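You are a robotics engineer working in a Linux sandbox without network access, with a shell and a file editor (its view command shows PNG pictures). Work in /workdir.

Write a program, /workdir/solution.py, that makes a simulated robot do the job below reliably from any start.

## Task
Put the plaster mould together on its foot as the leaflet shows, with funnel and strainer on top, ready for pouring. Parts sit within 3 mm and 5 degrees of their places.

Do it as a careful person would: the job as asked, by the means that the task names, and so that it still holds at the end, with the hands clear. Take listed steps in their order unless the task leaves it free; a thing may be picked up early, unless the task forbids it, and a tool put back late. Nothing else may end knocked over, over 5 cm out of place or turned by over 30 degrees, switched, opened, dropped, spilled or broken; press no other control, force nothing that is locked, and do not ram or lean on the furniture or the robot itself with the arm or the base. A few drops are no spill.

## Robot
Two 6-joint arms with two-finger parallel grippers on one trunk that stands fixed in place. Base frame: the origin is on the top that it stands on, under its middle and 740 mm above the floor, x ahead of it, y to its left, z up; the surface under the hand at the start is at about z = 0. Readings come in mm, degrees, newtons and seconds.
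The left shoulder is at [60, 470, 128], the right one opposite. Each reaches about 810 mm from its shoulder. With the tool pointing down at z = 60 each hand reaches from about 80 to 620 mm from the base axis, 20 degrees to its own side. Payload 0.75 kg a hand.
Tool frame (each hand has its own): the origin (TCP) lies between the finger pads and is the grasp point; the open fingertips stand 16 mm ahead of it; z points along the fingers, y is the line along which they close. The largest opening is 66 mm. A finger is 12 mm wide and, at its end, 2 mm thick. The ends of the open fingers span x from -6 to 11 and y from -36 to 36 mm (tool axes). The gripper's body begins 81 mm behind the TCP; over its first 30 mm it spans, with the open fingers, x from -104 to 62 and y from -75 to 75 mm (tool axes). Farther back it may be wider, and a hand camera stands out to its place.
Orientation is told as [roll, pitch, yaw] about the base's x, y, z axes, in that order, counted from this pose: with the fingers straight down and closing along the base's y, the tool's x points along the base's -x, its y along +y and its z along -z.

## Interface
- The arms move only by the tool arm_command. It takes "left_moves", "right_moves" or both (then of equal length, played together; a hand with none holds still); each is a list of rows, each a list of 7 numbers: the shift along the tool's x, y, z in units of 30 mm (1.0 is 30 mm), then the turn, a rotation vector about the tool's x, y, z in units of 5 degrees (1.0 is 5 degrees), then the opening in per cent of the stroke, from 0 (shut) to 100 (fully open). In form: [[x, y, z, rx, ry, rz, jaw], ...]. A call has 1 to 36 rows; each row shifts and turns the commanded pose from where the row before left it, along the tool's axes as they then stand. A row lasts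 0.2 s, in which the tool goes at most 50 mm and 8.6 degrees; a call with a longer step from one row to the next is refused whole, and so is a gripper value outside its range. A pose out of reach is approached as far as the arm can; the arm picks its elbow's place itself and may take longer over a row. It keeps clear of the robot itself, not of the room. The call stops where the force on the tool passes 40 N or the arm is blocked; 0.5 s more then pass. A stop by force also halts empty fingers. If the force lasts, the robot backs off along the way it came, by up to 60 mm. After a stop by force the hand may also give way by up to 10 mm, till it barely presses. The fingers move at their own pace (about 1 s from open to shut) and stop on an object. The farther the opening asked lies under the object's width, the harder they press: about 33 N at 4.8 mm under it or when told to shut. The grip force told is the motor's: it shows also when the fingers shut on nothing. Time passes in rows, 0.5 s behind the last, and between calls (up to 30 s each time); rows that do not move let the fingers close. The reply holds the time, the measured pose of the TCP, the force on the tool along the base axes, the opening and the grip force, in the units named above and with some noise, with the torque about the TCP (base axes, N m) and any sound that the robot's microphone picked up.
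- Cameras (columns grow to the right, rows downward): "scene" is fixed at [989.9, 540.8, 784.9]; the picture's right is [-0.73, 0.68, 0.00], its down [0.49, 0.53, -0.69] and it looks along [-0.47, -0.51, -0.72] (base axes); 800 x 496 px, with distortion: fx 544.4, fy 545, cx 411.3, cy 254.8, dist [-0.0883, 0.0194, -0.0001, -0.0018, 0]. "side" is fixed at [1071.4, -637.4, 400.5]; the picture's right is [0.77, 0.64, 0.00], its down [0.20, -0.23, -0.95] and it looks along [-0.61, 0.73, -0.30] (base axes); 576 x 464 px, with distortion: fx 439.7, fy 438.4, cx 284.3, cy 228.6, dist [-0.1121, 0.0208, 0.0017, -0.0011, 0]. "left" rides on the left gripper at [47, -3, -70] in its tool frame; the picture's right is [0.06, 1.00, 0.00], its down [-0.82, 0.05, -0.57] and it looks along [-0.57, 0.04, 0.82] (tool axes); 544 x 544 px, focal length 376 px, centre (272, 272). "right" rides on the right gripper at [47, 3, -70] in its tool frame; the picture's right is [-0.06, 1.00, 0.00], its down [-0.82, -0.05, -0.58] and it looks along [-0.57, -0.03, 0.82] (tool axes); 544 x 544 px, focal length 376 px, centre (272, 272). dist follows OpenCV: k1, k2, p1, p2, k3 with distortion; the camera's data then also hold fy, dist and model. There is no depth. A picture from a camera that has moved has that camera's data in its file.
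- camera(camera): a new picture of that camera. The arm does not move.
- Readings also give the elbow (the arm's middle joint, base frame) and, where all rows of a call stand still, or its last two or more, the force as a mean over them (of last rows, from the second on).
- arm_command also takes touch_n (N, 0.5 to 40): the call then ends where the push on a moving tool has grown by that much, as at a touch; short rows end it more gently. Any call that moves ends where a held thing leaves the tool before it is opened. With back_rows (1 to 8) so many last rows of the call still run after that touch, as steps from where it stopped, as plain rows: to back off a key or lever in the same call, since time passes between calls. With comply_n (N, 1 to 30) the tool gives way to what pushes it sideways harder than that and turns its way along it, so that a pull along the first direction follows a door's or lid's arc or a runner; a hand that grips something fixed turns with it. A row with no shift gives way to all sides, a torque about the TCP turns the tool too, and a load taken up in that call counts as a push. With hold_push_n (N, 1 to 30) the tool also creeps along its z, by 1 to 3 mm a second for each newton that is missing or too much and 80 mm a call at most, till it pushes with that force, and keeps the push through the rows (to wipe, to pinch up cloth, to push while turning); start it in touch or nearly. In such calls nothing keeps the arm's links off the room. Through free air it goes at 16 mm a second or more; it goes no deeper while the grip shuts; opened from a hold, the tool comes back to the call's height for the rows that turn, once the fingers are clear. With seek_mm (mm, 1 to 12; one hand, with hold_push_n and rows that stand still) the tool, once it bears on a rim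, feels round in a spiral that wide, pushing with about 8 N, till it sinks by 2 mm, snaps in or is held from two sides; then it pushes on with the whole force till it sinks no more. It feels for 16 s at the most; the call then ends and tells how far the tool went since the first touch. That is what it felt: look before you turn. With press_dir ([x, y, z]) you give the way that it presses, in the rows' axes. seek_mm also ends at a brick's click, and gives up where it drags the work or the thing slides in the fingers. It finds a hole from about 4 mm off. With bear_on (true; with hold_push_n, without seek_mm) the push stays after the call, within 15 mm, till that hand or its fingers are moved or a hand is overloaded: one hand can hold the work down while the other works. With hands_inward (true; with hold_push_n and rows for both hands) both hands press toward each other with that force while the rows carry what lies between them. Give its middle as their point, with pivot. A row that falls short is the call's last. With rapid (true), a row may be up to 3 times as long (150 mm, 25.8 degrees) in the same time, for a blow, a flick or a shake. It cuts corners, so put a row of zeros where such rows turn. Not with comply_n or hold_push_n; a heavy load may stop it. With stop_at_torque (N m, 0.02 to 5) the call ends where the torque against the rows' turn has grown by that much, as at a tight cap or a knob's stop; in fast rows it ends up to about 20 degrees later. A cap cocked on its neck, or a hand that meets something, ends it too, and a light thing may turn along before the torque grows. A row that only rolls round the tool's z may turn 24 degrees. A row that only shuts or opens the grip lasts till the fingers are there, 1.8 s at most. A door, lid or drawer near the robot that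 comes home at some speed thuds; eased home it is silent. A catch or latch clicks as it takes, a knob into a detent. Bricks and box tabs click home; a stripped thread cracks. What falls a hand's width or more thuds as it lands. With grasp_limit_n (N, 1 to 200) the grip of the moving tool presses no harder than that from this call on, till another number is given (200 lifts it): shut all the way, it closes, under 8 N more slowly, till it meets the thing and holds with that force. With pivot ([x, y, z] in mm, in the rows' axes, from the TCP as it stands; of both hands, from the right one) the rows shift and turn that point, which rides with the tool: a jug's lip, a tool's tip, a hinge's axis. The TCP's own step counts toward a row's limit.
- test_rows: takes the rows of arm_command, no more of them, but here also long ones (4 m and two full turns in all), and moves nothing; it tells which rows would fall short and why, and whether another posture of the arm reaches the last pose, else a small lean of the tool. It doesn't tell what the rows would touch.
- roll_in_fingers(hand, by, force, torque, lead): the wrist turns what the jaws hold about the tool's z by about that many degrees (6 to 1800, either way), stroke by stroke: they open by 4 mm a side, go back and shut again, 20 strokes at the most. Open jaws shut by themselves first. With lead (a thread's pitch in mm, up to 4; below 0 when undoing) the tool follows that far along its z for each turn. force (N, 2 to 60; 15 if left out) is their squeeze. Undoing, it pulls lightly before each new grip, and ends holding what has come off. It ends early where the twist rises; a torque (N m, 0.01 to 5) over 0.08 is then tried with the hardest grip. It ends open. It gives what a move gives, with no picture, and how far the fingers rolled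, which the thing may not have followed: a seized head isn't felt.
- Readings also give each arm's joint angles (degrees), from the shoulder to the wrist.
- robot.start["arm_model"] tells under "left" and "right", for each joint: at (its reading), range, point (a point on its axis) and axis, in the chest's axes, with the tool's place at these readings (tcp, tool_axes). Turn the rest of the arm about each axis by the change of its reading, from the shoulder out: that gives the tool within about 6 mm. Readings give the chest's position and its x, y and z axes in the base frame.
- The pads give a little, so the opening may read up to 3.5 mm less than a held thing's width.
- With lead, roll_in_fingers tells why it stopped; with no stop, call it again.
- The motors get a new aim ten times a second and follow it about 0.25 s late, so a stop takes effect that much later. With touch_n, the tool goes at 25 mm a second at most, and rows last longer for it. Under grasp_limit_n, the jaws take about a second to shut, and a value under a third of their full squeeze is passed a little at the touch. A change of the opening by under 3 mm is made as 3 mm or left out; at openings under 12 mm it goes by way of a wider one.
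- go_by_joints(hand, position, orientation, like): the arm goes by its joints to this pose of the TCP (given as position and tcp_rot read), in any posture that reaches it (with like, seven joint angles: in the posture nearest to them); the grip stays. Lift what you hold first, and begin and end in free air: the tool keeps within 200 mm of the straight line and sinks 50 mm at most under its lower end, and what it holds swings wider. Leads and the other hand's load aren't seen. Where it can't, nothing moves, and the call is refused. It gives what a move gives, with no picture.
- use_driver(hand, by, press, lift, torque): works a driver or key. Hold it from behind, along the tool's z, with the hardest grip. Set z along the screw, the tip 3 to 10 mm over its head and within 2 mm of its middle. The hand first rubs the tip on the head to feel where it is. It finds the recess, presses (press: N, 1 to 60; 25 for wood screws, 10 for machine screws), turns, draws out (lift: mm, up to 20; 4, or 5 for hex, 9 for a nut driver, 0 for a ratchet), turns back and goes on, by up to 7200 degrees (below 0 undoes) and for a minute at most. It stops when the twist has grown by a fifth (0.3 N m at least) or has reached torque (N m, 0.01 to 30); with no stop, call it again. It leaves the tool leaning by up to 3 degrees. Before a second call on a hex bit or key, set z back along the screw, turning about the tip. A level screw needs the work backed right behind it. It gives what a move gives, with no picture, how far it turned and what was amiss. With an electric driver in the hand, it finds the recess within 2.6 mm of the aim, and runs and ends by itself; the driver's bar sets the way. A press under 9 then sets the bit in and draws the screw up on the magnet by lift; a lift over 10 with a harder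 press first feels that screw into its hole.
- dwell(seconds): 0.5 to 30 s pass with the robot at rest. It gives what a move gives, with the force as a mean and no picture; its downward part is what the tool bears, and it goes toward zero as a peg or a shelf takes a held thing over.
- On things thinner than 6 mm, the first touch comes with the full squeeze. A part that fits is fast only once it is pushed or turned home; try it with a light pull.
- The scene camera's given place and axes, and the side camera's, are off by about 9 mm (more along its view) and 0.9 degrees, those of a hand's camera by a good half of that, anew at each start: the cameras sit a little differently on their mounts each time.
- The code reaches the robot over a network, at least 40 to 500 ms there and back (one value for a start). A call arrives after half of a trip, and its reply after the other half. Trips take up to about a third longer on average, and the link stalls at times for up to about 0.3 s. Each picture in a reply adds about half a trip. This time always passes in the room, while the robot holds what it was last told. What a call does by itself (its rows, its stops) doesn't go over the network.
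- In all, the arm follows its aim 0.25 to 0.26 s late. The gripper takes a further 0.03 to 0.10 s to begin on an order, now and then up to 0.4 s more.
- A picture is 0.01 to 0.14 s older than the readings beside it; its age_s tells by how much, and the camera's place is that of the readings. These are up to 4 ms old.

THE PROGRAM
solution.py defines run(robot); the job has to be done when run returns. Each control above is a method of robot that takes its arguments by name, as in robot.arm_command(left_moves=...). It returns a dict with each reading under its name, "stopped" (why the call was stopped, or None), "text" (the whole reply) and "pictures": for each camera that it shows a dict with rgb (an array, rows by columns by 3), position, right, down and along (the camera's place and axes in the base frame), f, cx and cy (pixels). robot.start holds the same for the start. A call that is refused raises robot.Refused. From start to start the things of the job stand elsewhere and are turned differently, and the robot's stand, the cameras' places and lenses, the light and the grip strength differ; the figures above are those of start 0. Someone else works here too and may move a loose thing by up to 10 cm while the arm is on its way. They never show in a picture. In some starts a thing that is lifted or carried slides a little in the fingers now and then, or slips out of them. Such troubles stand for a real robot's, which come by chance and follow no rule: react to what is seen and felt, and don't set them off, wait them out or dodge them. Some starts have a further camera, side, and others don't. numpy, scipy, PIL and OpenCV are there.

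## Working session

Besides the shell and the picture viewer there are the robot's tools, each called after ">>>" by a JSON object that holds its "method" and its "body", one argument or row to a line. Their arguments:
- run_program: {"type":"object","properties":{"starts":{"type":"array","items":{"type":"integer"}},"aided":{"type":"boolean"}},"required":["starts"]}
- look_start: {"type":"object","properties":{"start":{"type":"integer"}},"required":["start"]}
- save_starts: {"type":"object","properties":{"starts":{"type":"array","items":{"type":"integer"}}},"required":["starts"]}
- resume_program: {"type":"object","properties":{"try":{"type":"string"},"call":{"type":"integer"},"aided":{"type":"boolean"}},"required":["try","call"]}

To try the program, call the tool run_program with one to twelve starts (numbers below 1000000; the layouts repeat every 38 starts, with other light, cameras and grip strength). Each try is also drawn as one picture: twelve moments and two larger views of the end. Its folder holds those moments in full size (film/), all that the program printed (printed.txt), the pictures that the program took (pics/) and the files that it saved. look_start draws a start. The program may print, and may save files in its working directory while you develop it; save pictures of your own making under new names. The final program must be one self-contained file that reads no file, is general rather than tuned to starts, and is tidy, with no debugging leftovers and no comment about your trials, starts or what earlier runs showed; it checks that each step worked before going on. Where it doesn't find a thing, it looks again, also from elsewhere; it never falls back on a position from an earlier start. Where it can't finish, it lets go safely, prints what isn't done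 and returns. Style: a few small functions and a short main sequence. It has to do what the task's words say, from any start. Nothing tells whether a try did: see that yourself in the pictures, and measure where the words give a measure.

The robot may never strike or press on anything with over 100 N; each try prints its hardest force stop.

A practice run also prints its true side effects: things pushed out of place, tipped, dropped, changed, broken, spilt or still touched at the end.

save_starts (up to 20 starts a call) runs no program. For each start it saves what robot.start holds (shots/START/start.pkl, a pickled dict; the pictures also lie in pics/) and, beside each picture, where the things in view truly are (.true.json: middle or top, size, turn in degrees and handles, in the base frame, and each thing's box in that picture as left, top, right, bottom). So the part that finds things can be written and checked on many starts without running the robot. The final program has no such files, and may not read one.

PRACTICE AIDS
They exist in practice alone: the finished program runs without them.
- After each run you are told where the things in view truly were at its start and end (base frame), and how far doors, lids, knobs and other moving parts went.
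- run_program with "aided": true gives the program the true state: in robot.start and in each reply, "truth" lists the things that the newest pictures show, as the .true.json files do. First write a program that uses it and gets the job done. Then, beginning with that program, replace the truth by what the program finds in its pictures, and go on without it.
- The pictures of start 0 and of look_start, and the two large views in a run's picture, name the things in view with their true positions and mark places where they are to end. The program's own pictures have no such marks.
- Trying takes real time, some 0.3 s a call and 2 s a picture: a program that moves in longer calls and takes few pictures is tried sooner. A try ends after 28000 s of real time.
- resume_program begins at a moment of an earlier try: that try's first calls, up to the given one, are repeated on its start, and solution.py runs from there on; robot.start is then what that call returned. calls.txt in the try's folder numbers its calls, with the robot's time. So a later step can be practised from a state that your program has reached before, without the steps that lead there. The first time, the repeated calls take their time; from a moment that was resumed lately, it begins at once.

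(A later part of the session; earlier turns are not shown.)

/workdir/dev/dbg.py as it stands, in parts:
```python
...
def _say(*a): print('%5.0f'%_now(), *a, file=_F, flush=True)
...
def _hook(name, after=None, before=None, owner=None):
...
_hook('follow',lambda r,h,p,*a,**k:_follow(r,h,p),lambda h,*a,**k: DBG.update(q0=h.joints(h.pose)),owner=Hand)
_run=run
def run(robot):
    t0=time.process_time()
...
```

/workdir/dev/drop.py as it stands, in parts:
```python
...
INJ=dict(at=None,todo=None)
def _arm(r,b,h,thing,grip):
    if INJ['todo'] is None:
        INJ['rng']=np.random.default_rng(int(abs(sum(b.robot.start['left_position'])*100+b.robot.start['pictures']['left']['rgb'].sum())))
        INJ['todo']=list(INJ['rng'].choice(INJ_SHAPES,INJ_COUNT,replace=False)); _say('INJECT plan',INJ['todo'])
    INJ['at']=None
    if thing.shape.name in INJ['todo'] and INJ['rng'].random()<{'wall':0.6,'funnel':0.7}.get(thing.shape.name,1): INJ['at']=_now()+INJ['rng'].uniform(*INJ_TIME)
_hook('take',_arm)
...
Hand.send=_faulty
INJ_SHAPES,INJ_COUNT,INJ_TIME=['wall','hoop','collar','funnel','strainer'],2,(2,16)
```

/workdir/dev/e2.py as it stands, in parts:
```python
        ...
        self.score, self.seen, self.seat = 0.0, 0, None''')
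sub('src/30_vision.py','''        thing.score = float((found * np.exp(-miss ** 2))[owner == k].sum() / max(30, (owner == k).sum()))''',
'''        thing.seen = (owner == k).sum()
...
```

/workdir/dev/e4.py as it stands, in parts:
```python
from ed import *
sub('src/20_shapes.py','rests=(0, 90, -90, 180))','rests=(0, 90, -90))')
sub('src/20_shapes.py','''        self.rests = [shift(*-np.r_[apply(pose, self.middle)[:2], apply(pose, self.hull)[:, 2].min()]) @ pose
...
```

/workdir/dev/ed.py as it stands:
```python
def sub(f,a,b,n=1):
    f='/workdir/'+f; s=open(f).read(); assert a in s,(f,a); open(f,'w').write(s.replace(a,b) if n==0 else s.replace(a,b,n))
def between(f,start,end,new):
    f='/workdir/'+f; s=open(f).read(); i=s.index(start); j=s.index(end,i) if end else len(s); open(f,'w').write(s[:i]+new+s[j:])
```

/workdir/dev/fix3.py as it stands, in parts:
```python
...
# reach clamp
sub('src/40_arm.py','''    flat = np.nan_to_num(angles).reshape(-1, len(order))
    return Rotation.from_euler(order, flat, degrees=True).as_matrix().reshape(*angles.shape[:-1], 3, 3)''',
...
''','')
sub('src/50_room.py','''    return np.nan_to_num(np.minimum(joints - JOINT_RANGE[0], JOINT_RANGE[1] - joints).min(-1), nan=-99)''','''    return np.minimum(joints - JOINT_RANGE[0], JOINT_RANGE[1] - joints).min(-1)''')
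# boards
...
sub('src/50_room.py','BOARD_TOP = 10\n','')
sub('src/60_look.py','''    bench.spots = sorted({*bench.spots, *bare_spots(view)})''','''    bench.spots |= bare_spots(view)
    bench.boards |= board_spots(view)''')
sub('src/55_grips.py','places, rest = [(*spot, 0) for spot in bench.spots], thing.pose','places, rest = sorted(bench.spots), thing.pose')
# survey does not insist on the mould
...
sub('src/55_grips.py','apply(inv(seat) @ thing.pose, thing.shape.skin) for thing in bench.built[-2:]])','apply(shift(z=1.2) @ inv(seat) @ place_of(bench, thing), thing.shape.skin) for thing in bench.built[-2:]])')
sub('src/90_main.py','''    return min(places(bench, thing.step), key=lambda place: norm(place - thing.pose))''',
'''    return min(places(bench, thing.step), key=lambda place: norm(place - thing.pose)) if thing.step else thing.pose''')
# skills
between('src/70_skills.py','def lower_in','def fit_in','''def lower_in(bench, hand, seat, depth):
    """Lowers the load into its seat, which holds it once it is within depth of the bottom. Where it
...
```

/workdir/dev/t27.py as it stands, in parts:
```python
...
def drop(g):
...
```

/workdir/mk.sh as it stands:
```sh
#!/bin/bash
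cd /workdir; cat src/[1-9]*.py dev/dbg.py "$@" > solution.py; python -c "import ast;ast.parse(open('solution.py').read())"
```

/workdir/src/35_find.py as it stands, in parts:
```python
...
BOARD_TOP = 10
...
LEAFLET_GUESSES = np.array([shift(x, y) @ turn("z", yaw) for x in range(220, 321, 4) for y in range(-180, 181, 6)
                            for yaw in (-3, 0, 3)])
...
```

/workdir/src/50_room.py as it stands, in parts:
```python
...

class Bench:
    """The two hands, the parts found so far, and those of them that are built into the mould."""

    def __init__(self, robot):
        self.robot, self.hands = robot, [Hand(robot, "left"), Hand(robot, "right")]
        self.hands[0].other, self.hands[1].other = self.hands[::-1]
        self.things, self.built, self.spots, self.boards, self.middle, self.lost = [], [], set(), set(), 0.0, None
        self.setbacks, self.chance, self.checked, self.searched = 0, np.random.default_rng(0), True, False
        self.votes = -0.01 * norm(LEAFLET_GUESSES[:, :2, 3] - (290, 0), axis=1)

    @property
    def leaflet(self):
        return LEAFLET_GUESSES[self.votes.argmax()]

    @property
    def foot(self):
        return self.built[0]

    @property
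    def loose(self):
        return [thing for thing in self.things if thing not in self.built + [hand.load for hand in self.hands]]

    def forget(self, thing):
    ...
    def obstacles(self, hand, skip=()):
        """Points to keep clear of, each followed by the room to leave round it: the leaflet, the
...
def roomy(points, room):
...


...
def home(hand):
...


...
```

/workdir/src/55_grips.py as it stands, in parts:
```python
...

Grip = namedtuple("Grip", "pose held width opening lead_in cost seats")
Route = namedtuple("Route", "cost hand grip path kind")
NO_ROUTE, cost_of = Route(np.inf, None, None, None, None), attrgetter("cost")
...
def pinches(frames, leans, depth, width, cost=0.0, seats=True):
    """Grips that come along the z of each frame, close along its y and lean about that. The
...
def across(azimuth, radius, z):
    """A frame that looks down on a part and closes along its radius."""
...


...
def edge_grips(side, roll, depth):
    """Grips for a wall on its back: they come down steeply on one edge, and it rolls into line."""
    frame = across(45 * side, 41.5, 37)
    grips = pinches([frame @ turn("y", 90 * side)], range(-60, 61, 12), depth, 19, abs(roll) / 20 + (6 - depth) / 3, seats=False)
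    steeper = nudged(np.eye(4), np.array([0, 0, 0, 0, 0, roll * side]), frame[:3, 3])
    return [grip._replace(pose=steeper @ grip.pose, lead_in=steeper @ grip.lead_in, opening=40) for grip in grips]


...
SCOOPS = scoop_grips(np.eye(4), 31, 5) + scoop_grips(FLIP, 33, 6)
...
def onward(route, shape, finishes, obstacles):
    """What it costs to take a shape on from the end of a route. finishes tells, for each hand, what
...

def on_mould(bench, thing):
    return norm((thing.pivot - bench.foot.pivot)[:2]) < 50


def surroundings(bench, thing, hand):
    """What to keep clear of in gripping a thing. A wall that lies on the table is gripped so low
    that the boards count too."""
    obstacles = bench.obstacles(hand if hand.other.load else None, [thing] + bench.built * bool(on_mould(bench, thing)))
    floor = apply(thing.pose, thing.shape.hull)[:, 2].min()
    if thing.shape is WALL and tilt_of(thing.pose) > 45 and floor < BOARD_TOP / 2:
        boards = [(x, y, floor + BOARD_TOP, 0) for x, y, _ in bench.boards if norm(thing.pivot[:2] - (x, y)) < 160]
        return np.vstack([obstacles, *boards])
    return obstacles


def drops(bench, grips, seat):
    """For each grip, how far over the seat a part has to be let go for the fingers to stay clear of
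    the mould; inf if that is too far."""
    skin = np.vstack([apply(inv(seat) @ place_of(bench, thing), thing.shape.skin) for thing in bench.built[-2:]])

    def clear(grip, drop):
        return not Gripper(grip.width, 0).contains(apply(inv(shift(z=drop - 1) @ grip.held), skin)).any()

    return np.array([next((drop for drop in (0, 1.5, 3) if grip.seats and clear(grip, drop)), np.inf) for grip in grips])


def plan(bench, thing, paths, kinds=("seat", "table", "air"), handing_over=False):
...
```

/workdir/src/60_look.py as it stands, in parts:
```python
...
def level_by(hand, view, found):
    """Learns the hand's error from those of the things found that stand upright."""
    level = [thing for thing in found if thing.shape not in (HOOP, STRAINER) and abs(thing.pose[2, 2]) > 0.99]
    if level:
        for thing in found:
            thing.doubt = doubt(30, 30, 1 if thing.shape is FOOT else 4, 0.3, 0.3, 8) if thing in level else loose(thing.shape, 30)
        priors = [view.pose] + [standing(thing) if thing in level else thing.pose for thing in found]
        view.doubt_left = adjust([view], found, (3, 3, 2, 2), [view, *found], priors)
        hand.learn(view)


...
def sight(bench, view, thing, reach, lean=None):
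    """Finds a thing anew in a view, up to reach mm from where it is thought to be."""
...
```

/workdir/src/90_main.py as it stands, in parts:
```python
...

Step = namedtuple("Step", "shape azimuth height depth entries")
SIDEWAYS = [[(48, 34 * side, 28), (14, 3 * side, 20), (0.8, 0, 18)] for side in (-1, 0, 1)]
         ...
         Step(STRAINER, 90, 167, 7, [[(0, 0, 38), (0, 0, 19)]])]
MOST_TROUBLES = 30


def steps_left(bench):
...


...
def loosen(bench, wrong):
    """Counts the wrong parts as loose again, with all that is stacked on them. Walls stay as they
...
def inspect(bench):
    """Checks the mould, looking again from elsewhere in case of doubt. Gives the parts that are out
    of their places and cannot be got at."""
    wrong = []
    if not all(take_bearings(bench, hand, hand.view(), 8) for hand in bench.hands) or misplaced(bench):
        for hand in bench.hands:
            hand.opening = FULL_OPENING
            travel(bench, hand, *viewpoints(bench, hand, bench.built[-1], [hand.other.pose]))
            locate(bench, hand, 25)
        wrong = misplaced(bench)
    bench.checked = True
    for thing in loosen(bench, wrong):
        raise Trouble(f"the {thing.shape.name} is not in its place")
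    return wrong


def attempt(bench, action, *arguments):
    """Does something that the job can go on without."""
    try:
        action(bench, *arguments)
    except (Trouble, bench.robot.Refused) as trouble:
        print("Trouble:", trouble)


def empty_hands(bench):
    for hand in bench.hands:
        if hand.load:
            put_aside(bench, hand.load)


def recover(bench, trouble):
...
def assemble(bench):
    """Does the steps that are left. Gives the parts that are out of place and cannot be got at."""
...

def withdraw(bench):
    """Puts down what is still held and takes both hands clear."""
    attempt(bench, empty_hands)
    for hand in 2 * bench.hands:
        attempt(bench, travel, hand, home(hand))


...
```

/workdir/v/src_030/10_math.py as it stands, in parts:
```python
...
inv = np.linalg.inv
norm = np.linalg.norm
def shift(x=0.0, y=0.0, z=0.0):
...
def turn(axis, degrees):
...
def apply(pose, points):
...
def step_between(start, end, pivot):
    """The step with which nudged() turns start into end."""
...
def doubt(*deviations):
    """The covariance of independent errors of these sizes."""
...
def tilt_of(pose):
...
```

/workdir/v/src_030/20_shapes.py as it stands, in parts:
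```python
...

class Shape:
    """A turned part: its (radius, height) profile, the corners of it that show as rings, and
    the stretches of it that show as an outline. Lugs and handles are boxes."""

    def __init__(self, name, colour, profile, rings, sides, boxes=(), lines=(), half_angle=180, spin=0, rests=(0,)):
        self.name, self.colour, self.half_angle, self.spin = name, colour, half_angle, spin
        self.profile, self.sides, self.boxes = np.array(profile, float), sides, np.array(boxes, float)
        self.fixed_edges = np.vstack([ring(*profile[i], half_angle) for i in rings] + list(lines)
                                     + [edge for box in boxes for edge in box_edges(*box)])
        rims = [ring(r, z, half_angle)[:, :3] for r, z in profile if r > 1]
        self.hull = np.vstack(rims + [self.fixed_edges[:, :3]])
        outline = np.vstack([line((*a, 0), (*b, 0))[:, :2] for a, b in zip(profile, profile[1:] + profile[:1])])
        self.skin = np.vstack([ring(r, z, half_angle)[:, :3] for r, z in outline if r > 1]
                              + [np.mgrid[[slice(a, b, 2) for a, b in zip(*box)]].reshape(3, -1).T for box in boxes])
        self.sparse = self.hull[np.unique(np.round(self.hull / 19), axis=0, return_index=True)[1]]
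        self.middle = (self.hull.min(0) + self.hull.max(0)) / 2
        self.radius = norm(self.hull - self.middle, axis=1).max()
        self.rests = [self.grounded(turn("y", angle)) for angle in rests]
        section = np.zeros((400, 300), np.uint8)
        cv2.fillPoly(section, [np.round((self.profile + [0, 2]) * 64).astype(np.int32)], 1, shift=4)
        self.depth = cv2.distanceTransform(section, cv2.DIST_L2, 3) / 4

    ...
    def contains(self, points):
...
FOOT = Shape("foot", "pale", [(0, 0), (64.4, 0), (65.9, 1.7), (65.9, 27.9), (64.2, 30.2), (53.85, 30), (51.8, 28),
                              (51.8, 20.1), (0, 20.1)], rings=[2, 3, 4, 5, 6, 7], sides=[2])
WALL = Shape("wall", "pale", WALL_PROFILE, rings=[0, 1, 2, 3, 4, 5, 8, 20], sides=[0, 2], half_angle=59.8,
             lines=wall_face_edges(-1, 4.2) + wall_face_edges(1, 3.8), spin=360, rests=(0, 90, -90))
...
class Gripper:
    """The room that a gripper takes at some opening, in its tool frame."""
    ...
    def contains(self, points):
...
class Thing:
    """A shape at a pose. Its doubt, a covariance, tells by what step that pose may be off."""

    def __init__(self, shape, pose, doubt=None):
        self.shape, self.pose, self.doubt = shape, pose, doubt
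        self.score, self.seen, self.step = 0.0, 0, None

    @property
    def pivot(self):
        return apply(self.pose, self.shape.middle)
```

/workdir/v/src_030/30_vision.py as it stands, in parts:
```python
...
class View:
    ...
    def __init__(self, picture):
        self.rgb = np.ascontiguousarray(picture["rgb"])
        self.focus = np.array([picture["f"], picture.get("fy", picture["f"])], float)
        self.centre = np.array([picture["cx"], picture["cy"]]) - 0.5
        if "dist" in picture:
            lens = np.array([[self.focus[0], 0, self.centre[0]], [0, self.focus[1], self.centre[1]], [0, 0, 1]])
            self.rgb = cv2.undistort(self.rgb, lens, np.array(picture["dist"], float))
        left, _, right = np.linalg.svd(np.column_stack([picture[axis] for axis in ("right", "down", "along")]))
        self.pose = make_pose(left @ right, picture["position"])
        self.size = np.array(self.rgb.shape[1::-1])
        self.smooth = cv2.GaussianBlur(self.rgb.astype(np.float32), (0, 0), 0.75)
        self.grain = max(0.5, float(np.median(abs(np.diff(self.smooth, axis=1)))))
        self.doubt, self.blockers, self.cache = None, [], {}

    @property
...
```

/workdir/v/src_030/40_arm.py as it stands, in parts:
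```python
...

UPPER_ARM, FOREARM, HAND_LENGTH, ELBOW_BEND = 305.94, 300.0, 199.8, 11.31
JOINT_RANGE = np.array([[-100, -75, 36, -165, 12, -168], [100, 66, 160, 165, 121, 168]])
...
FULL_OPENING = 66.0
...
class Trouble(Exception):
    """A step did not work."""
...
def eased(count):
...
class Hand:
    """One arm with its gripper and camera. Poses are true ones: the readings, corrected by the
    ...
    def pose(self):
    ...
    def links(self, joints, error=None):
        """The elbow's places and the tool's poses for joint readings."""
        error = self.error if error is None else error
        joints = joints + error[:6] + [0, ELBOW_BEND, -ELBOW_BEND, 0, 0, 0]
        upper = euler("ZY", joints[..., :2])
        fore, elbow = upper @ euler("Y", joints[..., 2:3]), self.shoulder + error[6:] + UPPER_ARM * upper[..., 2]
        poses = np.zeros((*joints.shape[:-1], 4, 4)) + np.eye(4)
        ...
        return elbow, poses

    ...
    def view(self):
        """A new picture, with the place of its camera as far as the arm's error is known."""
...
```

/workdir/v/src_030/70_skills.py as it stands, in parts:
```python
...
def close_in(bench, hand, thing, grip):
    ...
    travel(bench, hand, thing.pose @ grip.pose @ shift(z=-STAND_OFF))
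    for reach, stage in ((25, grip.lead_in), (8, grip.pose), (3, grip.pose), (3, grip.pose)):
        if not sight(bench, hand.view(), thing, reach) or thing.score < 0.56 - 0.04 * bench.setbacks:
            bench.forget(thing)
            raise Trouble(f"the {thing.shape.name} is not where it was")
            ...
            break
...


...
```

```bash
cd /workdir; python - <<'EOF'
import sys; sys.path.insert(0,'dev')
from ed import *
sub('src/20_shapes.py','''        self.sparse = self.hull[np.unique(np.round(self.hull / 19), axis=0, return_index=True)[1]]
''','''        self.sparse, self.dense = thinned(self.hull, 19), thinned(self.hull, 7)
''')
sub('src/20_shapes.py','''class Shape:''','''def thinned(points, spacing):
    return points[np.unique(np.round(points / spacing), axis=0, return_index=True)[1]]


class Shape:''')
between('src/55_grips.py','def on_mould(','def drops(','''def on_mould(bench, thing):
    return thing in bench.loose and norm((thing.pivot - bench.foot.pivot)[:2]) < 50


def surroundings(bench, thing, hand):
    """What to keep clear of in gripping a thing, its neighbours in more detail. A wall that lies on
    the table is gripped so low that the boards count too."""
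    skip = [thing, *bench.built] if on_mould(bench, thing) else [thing]
    groups = [bench.obstacles(hand if hand.other.load else None, skip)]
    groups += [roomy(apply(other.pose, other.shape.dense), 0) for other in bench.things
               if other not in skip and norm(other.pivot - thing.pivot) < 140]
    floor = apply(thing.pose, thing.shape.hull)[:, 2].min()
    if thing.shape is WALL and tilt_of(thing.pose) > 45 and floor < BOARD_TOP / 2:
        groups += [(x, y, floor + BOARD_TOP, 0) for x, y, _ in bench.boards if norm(thing.pivot[:2] - (x, y)) < 160]
    return np.vstack(groups)


''')
sub('src/70_skills.py','''    for reach, stage in ((25, grip.lead_in), (8, grip.pose), (3, grip.pose), (3, grip.pose)):
        if not sight(bench, hand.view(), thing, reach) or thing.score < 0.56 - 0.04 * bench.setbacks:
''','''    expected = thing.pivot
    for reach, stage in ((25, grip.lead_in), (8, grip.pose), (3, grip.pose), (3, grip.pose)):
        seen = sight(bench, hand.view(), thing, reach) and thing.score > 0.56 - 0.04 * bench.setbacks
        if not seen or norm(thing.pivot - expected) > 22 + 4 * bench.setbacks:
''')
EOF
cd dev; export OMP_NUM_THREADS=1; (python t9.py $(seq 0 18) > /tmp/p1a.txt 2>&1 &  python t9.py $(seq 19 37) > /tmp/p1b.txt 2>&1; wait); python - <<'EOF'
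import re
A=[l for f in 'ab' for l in open(f'/tmp/p0{f}.txt')];B=[l for f in 'ab' for l in open(f'/tmp/p1{f}.txt')]
print(len(A),len(B))
for a,b in zip(A,B):
    for x,y in zip(a.split('|'),b.split('|')):
        x,y=(re.sub(r'\d+s','',z) for z in (x,y)); cx,cy=(re.search(r' [lr] (\d+\.\d)',z) for z in (x,y))
        if x!=y and (not cx or not cy or abs(float(cx[1])-float(cy[1]))>0.25): print(a[:9],x,'->',y)
print(max(float(c) for b in B for c in re.findall(r' [lr] (\d+\.\d)',b)))
EOF
grep -h " sight " ../runs/03*/dbg.txt ../runs/02[67]*/dbg.txt | python -c "
import sys,re,numpy as np
d=[np.linalg.norm(np.array(re.search(r'moved \[(.*?)\]',l)[1].split(),float)[:3]) for l in sys.stdin]
print(len(d),np.histogram(d,[0,5,10,14,18,22,26,30,40,99]))"
```

```text
38 38
5 -10.0:   hoo seat l 0.9    ->  hoo seat l 1.2   
6 -10.0:   hoo seat l 0.9    ->  hoo seat l 1.2   
7 -10.0:   hoo seat l 0.9    ->  hoo seat l 1.2   
8 -10.0:   hoo seat l 0.9    ->  hoo seat l 1.2   
9 -10.0:   hoo seat l 0.9    ->  hoo seat l 1.2   
10 -10.0:  hoo seat l 0.9    ->  hoo seat l 1.2   
12 -10.0:  hoo seat l 0.9    ->  hoo seat l 1.2   
13 -10.0:  hoo seat l 0.9    ->  hoo seat l 1.2   
14 -10.0:  hoo seat l 0.9    ->  hoo seat l 1.2   
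16 -10.0:  hoo seat l 0.9    ->  hoo seat l 1.2   
20 -10.0:  hoo seat l 0.9    ->  hoo seat l 1.2   
21 -10.0:  hoo seat l 0.9    ->  hoo seat l 1.2   
22 -10.0:  hoo seat l 0.9    ->  hoo seat l 1.2   
27 -10.0:  hoo seat l 0.9    ->  hoo seat l 1.2   
28 -13.0:  hoo seat l 1.1    ->  hoo seat l 1.4   
31 -10.0:  hoo seat l 0.9    ->  hoo seat l 1.2   
32 -10.0:  hoo seat l 0.9    ->  hoo seat l 1.2   
33 -10.0:  hoo seat l 0.9    ->  hoo seat l 1.2   
12.2
3034 (array([2799,  203,   29,    1,    1,    0,    0,    1,    0]), array([ 0,  5, 10, 14, 18, 22, 26, 30, 40, 99]))
```

```bash
cd /workdir; awk 'length>120{print FILENAME":"FNR": "length": "$0}' src/*.py | cut -c5-220
```

```text
20_shapes.py:104: 121: FUNNEL = Shape("funnel", "blue", [(9.55, 0), (11.8, 0), (13.2, 4), (13.2, 19.8), (20.6, 19.8), (40.55, 49.3), (40.6, 64),
40_arm.py:75: 124:         angles = [swivel, upper, fore - upper, np.arctan2(y[2], x[2]), np.arccos(z[2].clip(-1, 1)), np.arctan2(z[1], -z[0])]
40_arm.py:149: 127:         view.slope = 10 * np.array([step_between(view.pose, self.links(posture, self.error + step)[1] @ self.mount, view.pivot)
50_room.py:113: 123:         yield [start, start + up, (start + end) / 2 + 1.5 * up + chance.normal(0, [18, 14, 14, 20, 20, 20]), end + up, end]
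50_room.py:172: 124:         view.blockers = [Thing(Gripper(FULL_OPENING, 2), inv(hand.mount)), Thing(Gripper(35, 3), inv(view.pose) @ tools[0])]
55_grips.py:32: 129:     grips = pinches([frame @ turn("y", 90 * side)], range(-60, 61, 12), depth, 19, abs(roll) / 20 + (6 - depth) / 3, seats=False)
55_grips.py:52: 124:     + [grip for side in (-1, 1) for way in ((0, 6), (15, 6), (28, 6), (33, 1)) for grip in edge_grips(side, *way)] + SCOOPS,
55_grips.py:108: 128:         turns = [turn("z", yaw) @ turn("y", 90) @ turn("z", spin) for yaw in (-110, -70, 70, 110) for spin in (0, 90, 180, 270)]
55_grips.py:111: 122:         places, rests = sorted(bench.spots), [thing.pose, np.eye(4), *shape.rests] if kind == "aside" else shape.rests[:1]
55_grips.py:142: 124:             best = min(best, route._replace(cost=route.cost + onward(route, thing.shape, finishes, obstacles)), key=cost_of)
55_grips.py:162: 125:                               apply(thing.pose @ frame, (0, 0, radius))) for share in eased(30)] for radius, length in arcs])
55_grips.py:199: 121:     return np.array([next((drop for drop in (0, 1.5, 3) if grip.seats and clear(grip, drop)), np.inf) for grip in grips])
60_look.py:30: 131:             thing.doubt = doubt(30, 30, 1 if thing.shape is FOOT else 4, 0.3, 0.3, 8) if thing in level else loose(thing.shape, 30)
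60_look.py:100: 125:         stations = [bench.lost[:2] + offset for offset in ((-50, 0), (30, 0), (-110, 0), (-30, 110), (-30, -110))] + stations
90_main.py:32: 124:     give = turn("z", np.clip(sum(turns) / max(len(turns), 1), -2, 2)) @ shift(0.4 * (step.shape is WALL and len(turns) < 2))
```

```bash
cd /workdir; python - <<'EOF'
import sys; sys.path.insert(0,'dev')
from ed import *
f='src/20_shapes.py'
sub(f,'''(20.6, 19.8), (40.55, 49.3), (40.6, 64),
                                  (37.5, 64.1),''','''(20.6, 19.8), (40.55, 49.3),
                                  (40.6, 64), (37.5, 64.1),''')
sub(f,'''    """A turned part: its (radius, height) profile, the corners of it that show as rings, and
    the stretches of it that show as an outline. Lugs and handles are boxes."""''','''    """A turned part: its (radius, height) profile, the corners of it that show as rings, and
    the stretches of it that show as an outline. Lugs and handles are boxes. spin is the turn after
    which it looks the same (0: any), and rests are the tilts at which it can lie."""''')
sub(f,'''    """A shape at a pose. Its doubt, a covariance, tells by what step that pose may be off."""''','''    """A shape at a pose. Its doubt, a covariance, tells by what step that pose may be off; its score
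    what share of its edge points in view were found; its step where it is built in."""''')
f='src/30_vision.py'
sub(f,'''        self.doubt, self.blockers, self.cache = None, [], {}
''','''        self.blockers, self.cache = [], {}
        self.expected = self.slope = self.doubt = self.doubt_left = None
        self.grid = self.free = self.in_area = self.masks = self.purple = self.wood = self.table = self.board = None
''')
f='src/40_arm.py'
sub(f,'''        angles = [swivel, upper, fore - upper, np.arctan2(y[2], x[2]), np.arccos(z[2].clip(-1, 1)), np.arctan2(z[1], -z[0])]
        return np.degrees(np.stack(angles, -1)) + [0, -ELBOW_BEND, ELBOW_BEND, 0, 0, 0] - error[:6]
''','''        wrist = np.arctan2(y[2], x[2]), np.arccos(z[2].clip(-1, 1)), np.arctan2(z[1], -z[0])
        return np.degrees(np.stack([swivel, upper, fore - upper, *wrist], -1)) - ELBOW_BEND - error[:6]
''')
sub(f,'joints = joints + error[:6] + [0, ELBOW_BEND, -ELBOW_BEND, 0, 0, 0]','joints = joints + error[:6] + ELBOW_BEND')
sub(f,'UPPER_ARM, FOREARM, HAND_LENGTH, ELBOW_BEND = 305.94, 300.0, 199.8, 11.31','UPPER_ARM, FOREARM, HAND_LENGTH = 305.94, 300.0, 199.8\nELBOW_BEND = np.array([0, 11.31, -11.31, 0, 0, 0])')
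sub(f,'''        view.slope = 10 * np.array([step_between(view.pose, self.links(posture, self.error + step)[1] @ self.mount, view.pivot)
                                    for step in np.eye(9) / 10]).T
''','''        variants = [self.links(posture, self.error + step)[1] @ self.mount for step in np.eye(9) / 10]
        view.slope = 10 * np.array([step_between(view.pose, variant, view.pivot) for variant in variants]).T
''')
f='src/50_room.py'
between(f,'class Bench:','    @property','''class Bench:
    """The two hands, the parts found so far, and those of them that are built into the mould."""

    def __init__(self, robot):
        self.robot, self.hands = robot, [Hand(robot, "left"), Hand(robot, "right")]
        self.hands[0].other, self.hands[1].other = self.hands[::-1]
        self.things, self.built = [], []
        self.spots, self.boards = set(), set()    # grid places of bare table and of boards
        self.middle, self.lost = 0.0, None        # the y of the foot; where a part went missing
        self.votes = -0.01 * norm(LEAFLET_GUESSES[:, :2, 3] - (290, 0), axis=1)
        self.checked = True                       # the mould has been inspected since its last change
        self.setbacks, self.searched = 0, False   # the troubles of this step; a search of it was in vain
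        self.chance = np.random.default_rng(0)

''')
sub(f,'''        yield [start, start + up, (start + end) / 2 + 1.5 * up + chance.normal(0, [18, 14, 14, 20, 20, 20]), end + up, end]
''','''        between = (start + end) / 2 + 1.5 * up + chance.normal(0, [18, 14, 14, 20, 20, 20])
        yield [start, start + up, between, end + up, end]
''')
sub(f,'''        view.blockers = [Thing(Gripper(FULL_OPENING, 2), inv(hand.mount)), Thing(Gripper(35, 3), inv(view.pose) @ tools[0])]
''','''        view.blockers = [Thing(Gripper(FULL_OPENING, 2), inv(hand.mount)),
                         Thing(Gripper(35, 3), inv(view.pose) @ tools[0])]
''')
f='src/55_grips.py'
sub(f,'''Grip = namedtuple("Grip", "pose held width opening lead_in cost seats")
''','''# A grip's poses are the tool's in the part's frame: on closing, once it holds, and on the way in.
Grip = namedtuple("Grip", "pose held width opening lead_in cost seats")
''')
sub(f,'''    frame = across(45 * side, 41.5, 37)
    grips = pinches([frame @ turn("y", 90 * side)], range(-60, 61, 12), depth, 19, abs(roll) / 20 + (6 - depth) / 3, seats=False)
''','''    frame, cost = across(45 * side, 41.5, 37), roll / 20 + (6 - depth) / 3
    grips = pinches([frame @ turn("y", 90 * side)], range(-60, 61, 12), depth, 19, cost, seats=False)
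''')
sub(f,'''    + [grip for side in (-1, 1) for way in ((0, 6), (15, 6), (28, 6), (33, 1)) for grip in edge_grips(side, *way)] + SCOOPS,
''','''    + [grip for side in (-1, 1) for roll, depth in ((0, 6), (15, 6), (28, 6), (33, 1))
       for grip in edge_grips(side, roll, depth)] + SCOOPS,
''')
sub(f,'''        turns = [turn("z", yaw) @ turn("y", 90) @ turn("z", spin) for yaw in (-110, -70, 70, 110) for spin in (0, 90, 180, 270)]
''','''        turns = [turn("z", yaw) @ turn("y", 90) @ turn("z", spin)
                 for yaw in (-110, -70, 70, 110) for spin in (0, 90, 180, 270)]
''')
sub(f,'''        places, rests = sorted(bench.spots), [thing.pose, np.eye(4), *shape.rests] if kind == "aside" else shape.rests[:1]
''','''        places = sorted(bench.spots)
        rests = [thing.pose, np.eye(4), *shape.rests] if kind == "aside" else shape.rests[:1]
''')
sub(f,'''            best = min(best, route._replace(cost=route.cost + onward(route, thing.shape, finishes, obstacles)), key=cost_of)
''','''            total = route.cost + onward(route, thing.shape, finishes, obstacles)
            best = min(best, route._replace(cost=total), key=cost_of)
''')
sub(f,'''                              apply(thing.pose @ frame, (0, 0, radius))) for share in eased(30)] for radius, length in arcs])
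''','''                              apply(thing.pose @ frame, (0, 0, radius))) for share in eased(30)]
                      for radius, length in arcs])
''')
sub(f,'''    def clear(grip, drop):
        return not Gripper(grip.width, 0).contains(apply(inv(shift(z=drop - 1) @ grip.held), skin)).any()

    return np.array([next((drop for drop in (0, 1.5, 3) if grip.seats and clear(grip, drop)), np.inf) for grip in grips])
''','''    def clear(grip, drop):
        points = apply(inv(shift(z=drop - 1) @ grip.held), skin)
        return grip.seats and not Gripper(grip.width, 0).contains(points).any()

    return np.array([next((drop for drop in (0, 1.5, 3) if clear(grip, drop)), np.inf) for grip in grips])
'''.replace('''        points = apply(inv(shift(z=drop - 1) @ grip.held), skin)
        return grip.seats and not Gripper(grip.width, 0).contains(points).any()
''','''        return not Gripper(grip.width, 0).contains(apply(inv(shift(z=drop - 1) @ grip.held), skin)).any()
''').replace('''if clear(grip, drop)), np.inf) for grip in grips])''','''if grip.seats and clear(grip, drop)), np.inf)
                     for grip in grips])'''))
f='src/60_look.py'
sub(f,'''        for thing in found:
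            thing.doubt = doubt(30, 30, 1 if thing.shape is FOOT else 4, 0.3, 0.3, 8) if thing in level else loose(thing.shape, 30)
''','''        for thing in found:
            height = 1 if thing.shape is FOOT else 4
            thing.doubt = doubt(30, 30, height, 0.3, 0.3, 8) if thing in level else loose(thing.shape, 30)
''')
sub(f,'''        stations = [bench.lost[:2] + offset for offset in ((-50, 0), (30, 0), (-110, 0), (-30, 110), (-30, -110))] + stations
''','''        stations[:0] = bench.lost[:2] + [(-50, 0), (30, 0), (-110, 0), (-30, 110), (-30, -110)]
''')
f='src/90_main.py'
sub(f,'''    give = turn("z", np.clip(sum(turns) / max(len(turns), 1), -2, 2)) @ shift(0.4 * (step.shape is WALL and len(turns) < 2))
''','''    room = 0.4 if step.shape is WALL and len(turns) < 2 else 0
    give = turn("z", np.clip(sum(turns) / max(len(turns), 1), -2, 2)) @ shift(room)
''')
sub(f,'''Step = namedtuple(''','''# A step's part sits at a height and turn on the foot, sinks by depth into its seat, and comes in by one of the entries.
Step = namedtuple(''')
sub(f,'''    for thing in loosen(bench, wrong):
        raise Trouble(f"the {thing.shape.name} is not in its place")
    return wrong
''','''    if loosen(bench, wrong):
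        raise Trouble("not in place: " + ", ".join(thing.shape.name for thing in wrong))
    return wrong
''')
between(f,'def attempt(','def empty_hands','''def attempt(bench, action, *arguments):
    """Does something that the job can go on without."""
    try:
        action(bench, *arguments)
    except (*TROUBLES, bench.robot.Refused) as trouble:
        print("Trouble:", trouble)


''')
sub(f,'MOST_TROUBLES = 30\n','MOST_TROUBLES = 30\nTROUBLES = Trouble, ValueError, IndexError    # the last two: a fit or plan had nothing to work on\n')
between(f,'def withdraw(','','''def persevere(bench):
    """Goes on with the assembly after each trouble, while there is hope. Gives what is not done."""
    last = None
    for _ in range(MOST_TROUBLES):
        try:
            if last:
                recover(bench, last)
            return [thing.shape.name for thing in assemble(bench)]
        except (*TROUBLES, bench.robot.Refused) as trouble:
            print("Trouble:", trouble)
            last = trouble
            if bench.searched and isinstance(trouble, NotFound):
                break
    return [step.shape.name for step in steps_left(bench)] or ["the last check"]


def withdraw(bench):
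    """Puts down what is still held and takes both hands clear."""
    for hand in bench.hands:
        if hand.load:
            attempt(bench, back_off, hand)
    attempt(bench, empty_hands)
    for hand in 2 * bench.hands:
        attempt(bench, travel, hand, home(hand))


def run(robot):
    bench = Bench(robot)
    undone = persevere(bench)
    withdraw(bench)
    print("Not done: " + ", ".join(undone) if undone else "The mould is ready for pouring.")
''')
EOF
awk 'length>120{print FILENAME":"FNR": "length": "$0}' src/*.py | cut -c5-220; tail -75 src/90_main.py; cat > dev/unused.py <<'EOF'
import ast,re,glob,collections,builtins
s=''.join(open(f).read() for f in sorted(glob.glob('/workdir/src/[1-9]*.py'))); t=ast.parse(s)
c=collections.Counter(re.findall(r'\w+',s))
names=set()
for n in ast.walk(t):
    if isinstance(n,(ast.FunctionDef,ast.ClassDef)): names.add(n.name)
    if isinstance(n,ast.Name) and isinstance(n.ctx,ast.Store): names.add(n.id)
    if isinstance(n,ast.Attribute) and isinstance(n.ctx,ast.Store): names.add(n.attr)
    if isinstance(n,ast.alias): names.add(n.asname or n.name)
    if isinstance(n,ast.arg): names.add(n.arg)
    if isinstance(n,ast.ExceptHandler) and n.name: names.add(n.name)
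print('once',[n for n in names if c[n]==1])
print('undefined',{n.id for n in ast.walk(t) if isinstance(n,ast.Name) and n.id not in names and not hasattr(builtins,n.id)})
for f in ast.walk(t):
    if isinstance(f,ast.FunctionDef):
        load={n.id for n in ast.walk(f) if isinstance(n,ast.Name) and isinstance(n.ctx,ast.Load)}
        u=[n.id for n in ast.walk(f) if isinstance(n,ast.Name) and isinstance(n.ctx,ast.Store) and n.id not in load and n.id!='_']+[a.arg for a in f.args.args if a.arg not in load]
        if u: print(f.name,u)
        if f.end_lineno-f.lineno>26: print('long',f.name,f.end_lineno-f.lineno)
EOF
python dev/unused.py
```

```text
        wrong = misplaced(bench)
    bench.checked = True
    if loosen(bench, wrong):
        raise Trouble("not in place: " + ", ".join(thing.shape.name for thing in wrong))
    return wrong


def attempt(bench, action, *arguments):
    """Does something that the job can go on without."""
    try:
        action(bench, *arguments)
    except (*TROUBLES, bench.robot.Refused) as trouble:
        print("Trouble:", trouble)


def empty_hands(bench):
    for hand in bench.hands:
        if hand.load:
            put_aside(bench, hand.load)


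def recover(bench, trouble):
    bench.setbacks += 1
    bench.searched |= isinstance(trouble, NotFound)
    for hand in bench.hands:
        attempt(bench, back_off, hand)
    if isinstance(trouble, MouldAstray):
        find_mould(bench)
    if bench.setbacks % 4 == 0:
        empty_hands(bench)


def assemble(bench):
    """Does the steps that are left. Gives the parts that are out of place and cannot be got at."""
    if not bench.built:
        find_foot(bench)
    while True:
        if bench.checked:
            install(bench, steps_left(bench)[0])
        wrong, bench.setbacks, bench.searched = inspect(bench), 0, False
        if not steps_left(bench):
            return wrong


def persevere(bench):
    """Goes on with the assembly after each trouble, while there is hope. Gives what is not done."""
    last = None
    for _ in range(MOST_TROUBLES):
        try:
            if last:
                recover(bench, last)
            return [thing.shape.name for thing in assemble(bench)]
        except (*TROUBLES, bench.robot.Refused) as trouble:
            print("Trouble:", trouble)
            last = trouble
            if bench.searched and isinstance(trouble, NotFound):
                break
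    return [step.shape.name for step in steps_left(bench)] or ["the last check"]


def withdraw(bench):
    """Puts down what is still held and takes both hands clear."""
    for hand in bench.hands:
        if hand.load:
            attempt(bench, back_off, hand)
    attempt(bench, empty_hands)
    for hand in 2 * bench.hands:
        attempt(bench, travel, hand, home(hand))


def run(robot):
    bench = Bench(robot)
    undone = persevere(bench)
    withdraw(bench)
    print("Not done: " + ", ".join(undone) if undone else "The mould is ready for pouring.")
once ['run']
undefined set()
long adjust 34
long plan 28
```

```bash
cd /workdir; python - <<'EOF'
import sys; sys.path.insert(0,'dev')
from ed import *
sub('dev/dbg.py',"_run=run\n","_hook('recover',None,lambda b,t: isinstance(t,Trouble) or _say('TROUBLE Error',''.join(traceback.format_exception(t))))\n_run=run\n")
sub('dev/drop.py',"INJ['todo']=list(INJ['rng'].choice(INJ_SHAPES,INJ_COUNT,replace=False))","INJ['todo']=['wall']+[str(x) for x in INJ['rng'].choice(INJ_SHAPES,INJ_COUNT-1,replace=False)]")
sub('dev/drop.py',"{'wall':0.6,","{'wall':0.45,")
sub('dev/drop.py',"['wall','hoop','collar','funnel','strainer'],2,(2,16)","['hoop','collar','funnel','strainer'],2,(4,18)")
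EOF
./mk.sh dev/drop.py; cp -r src v/src_032
```

```text
(no output)
```

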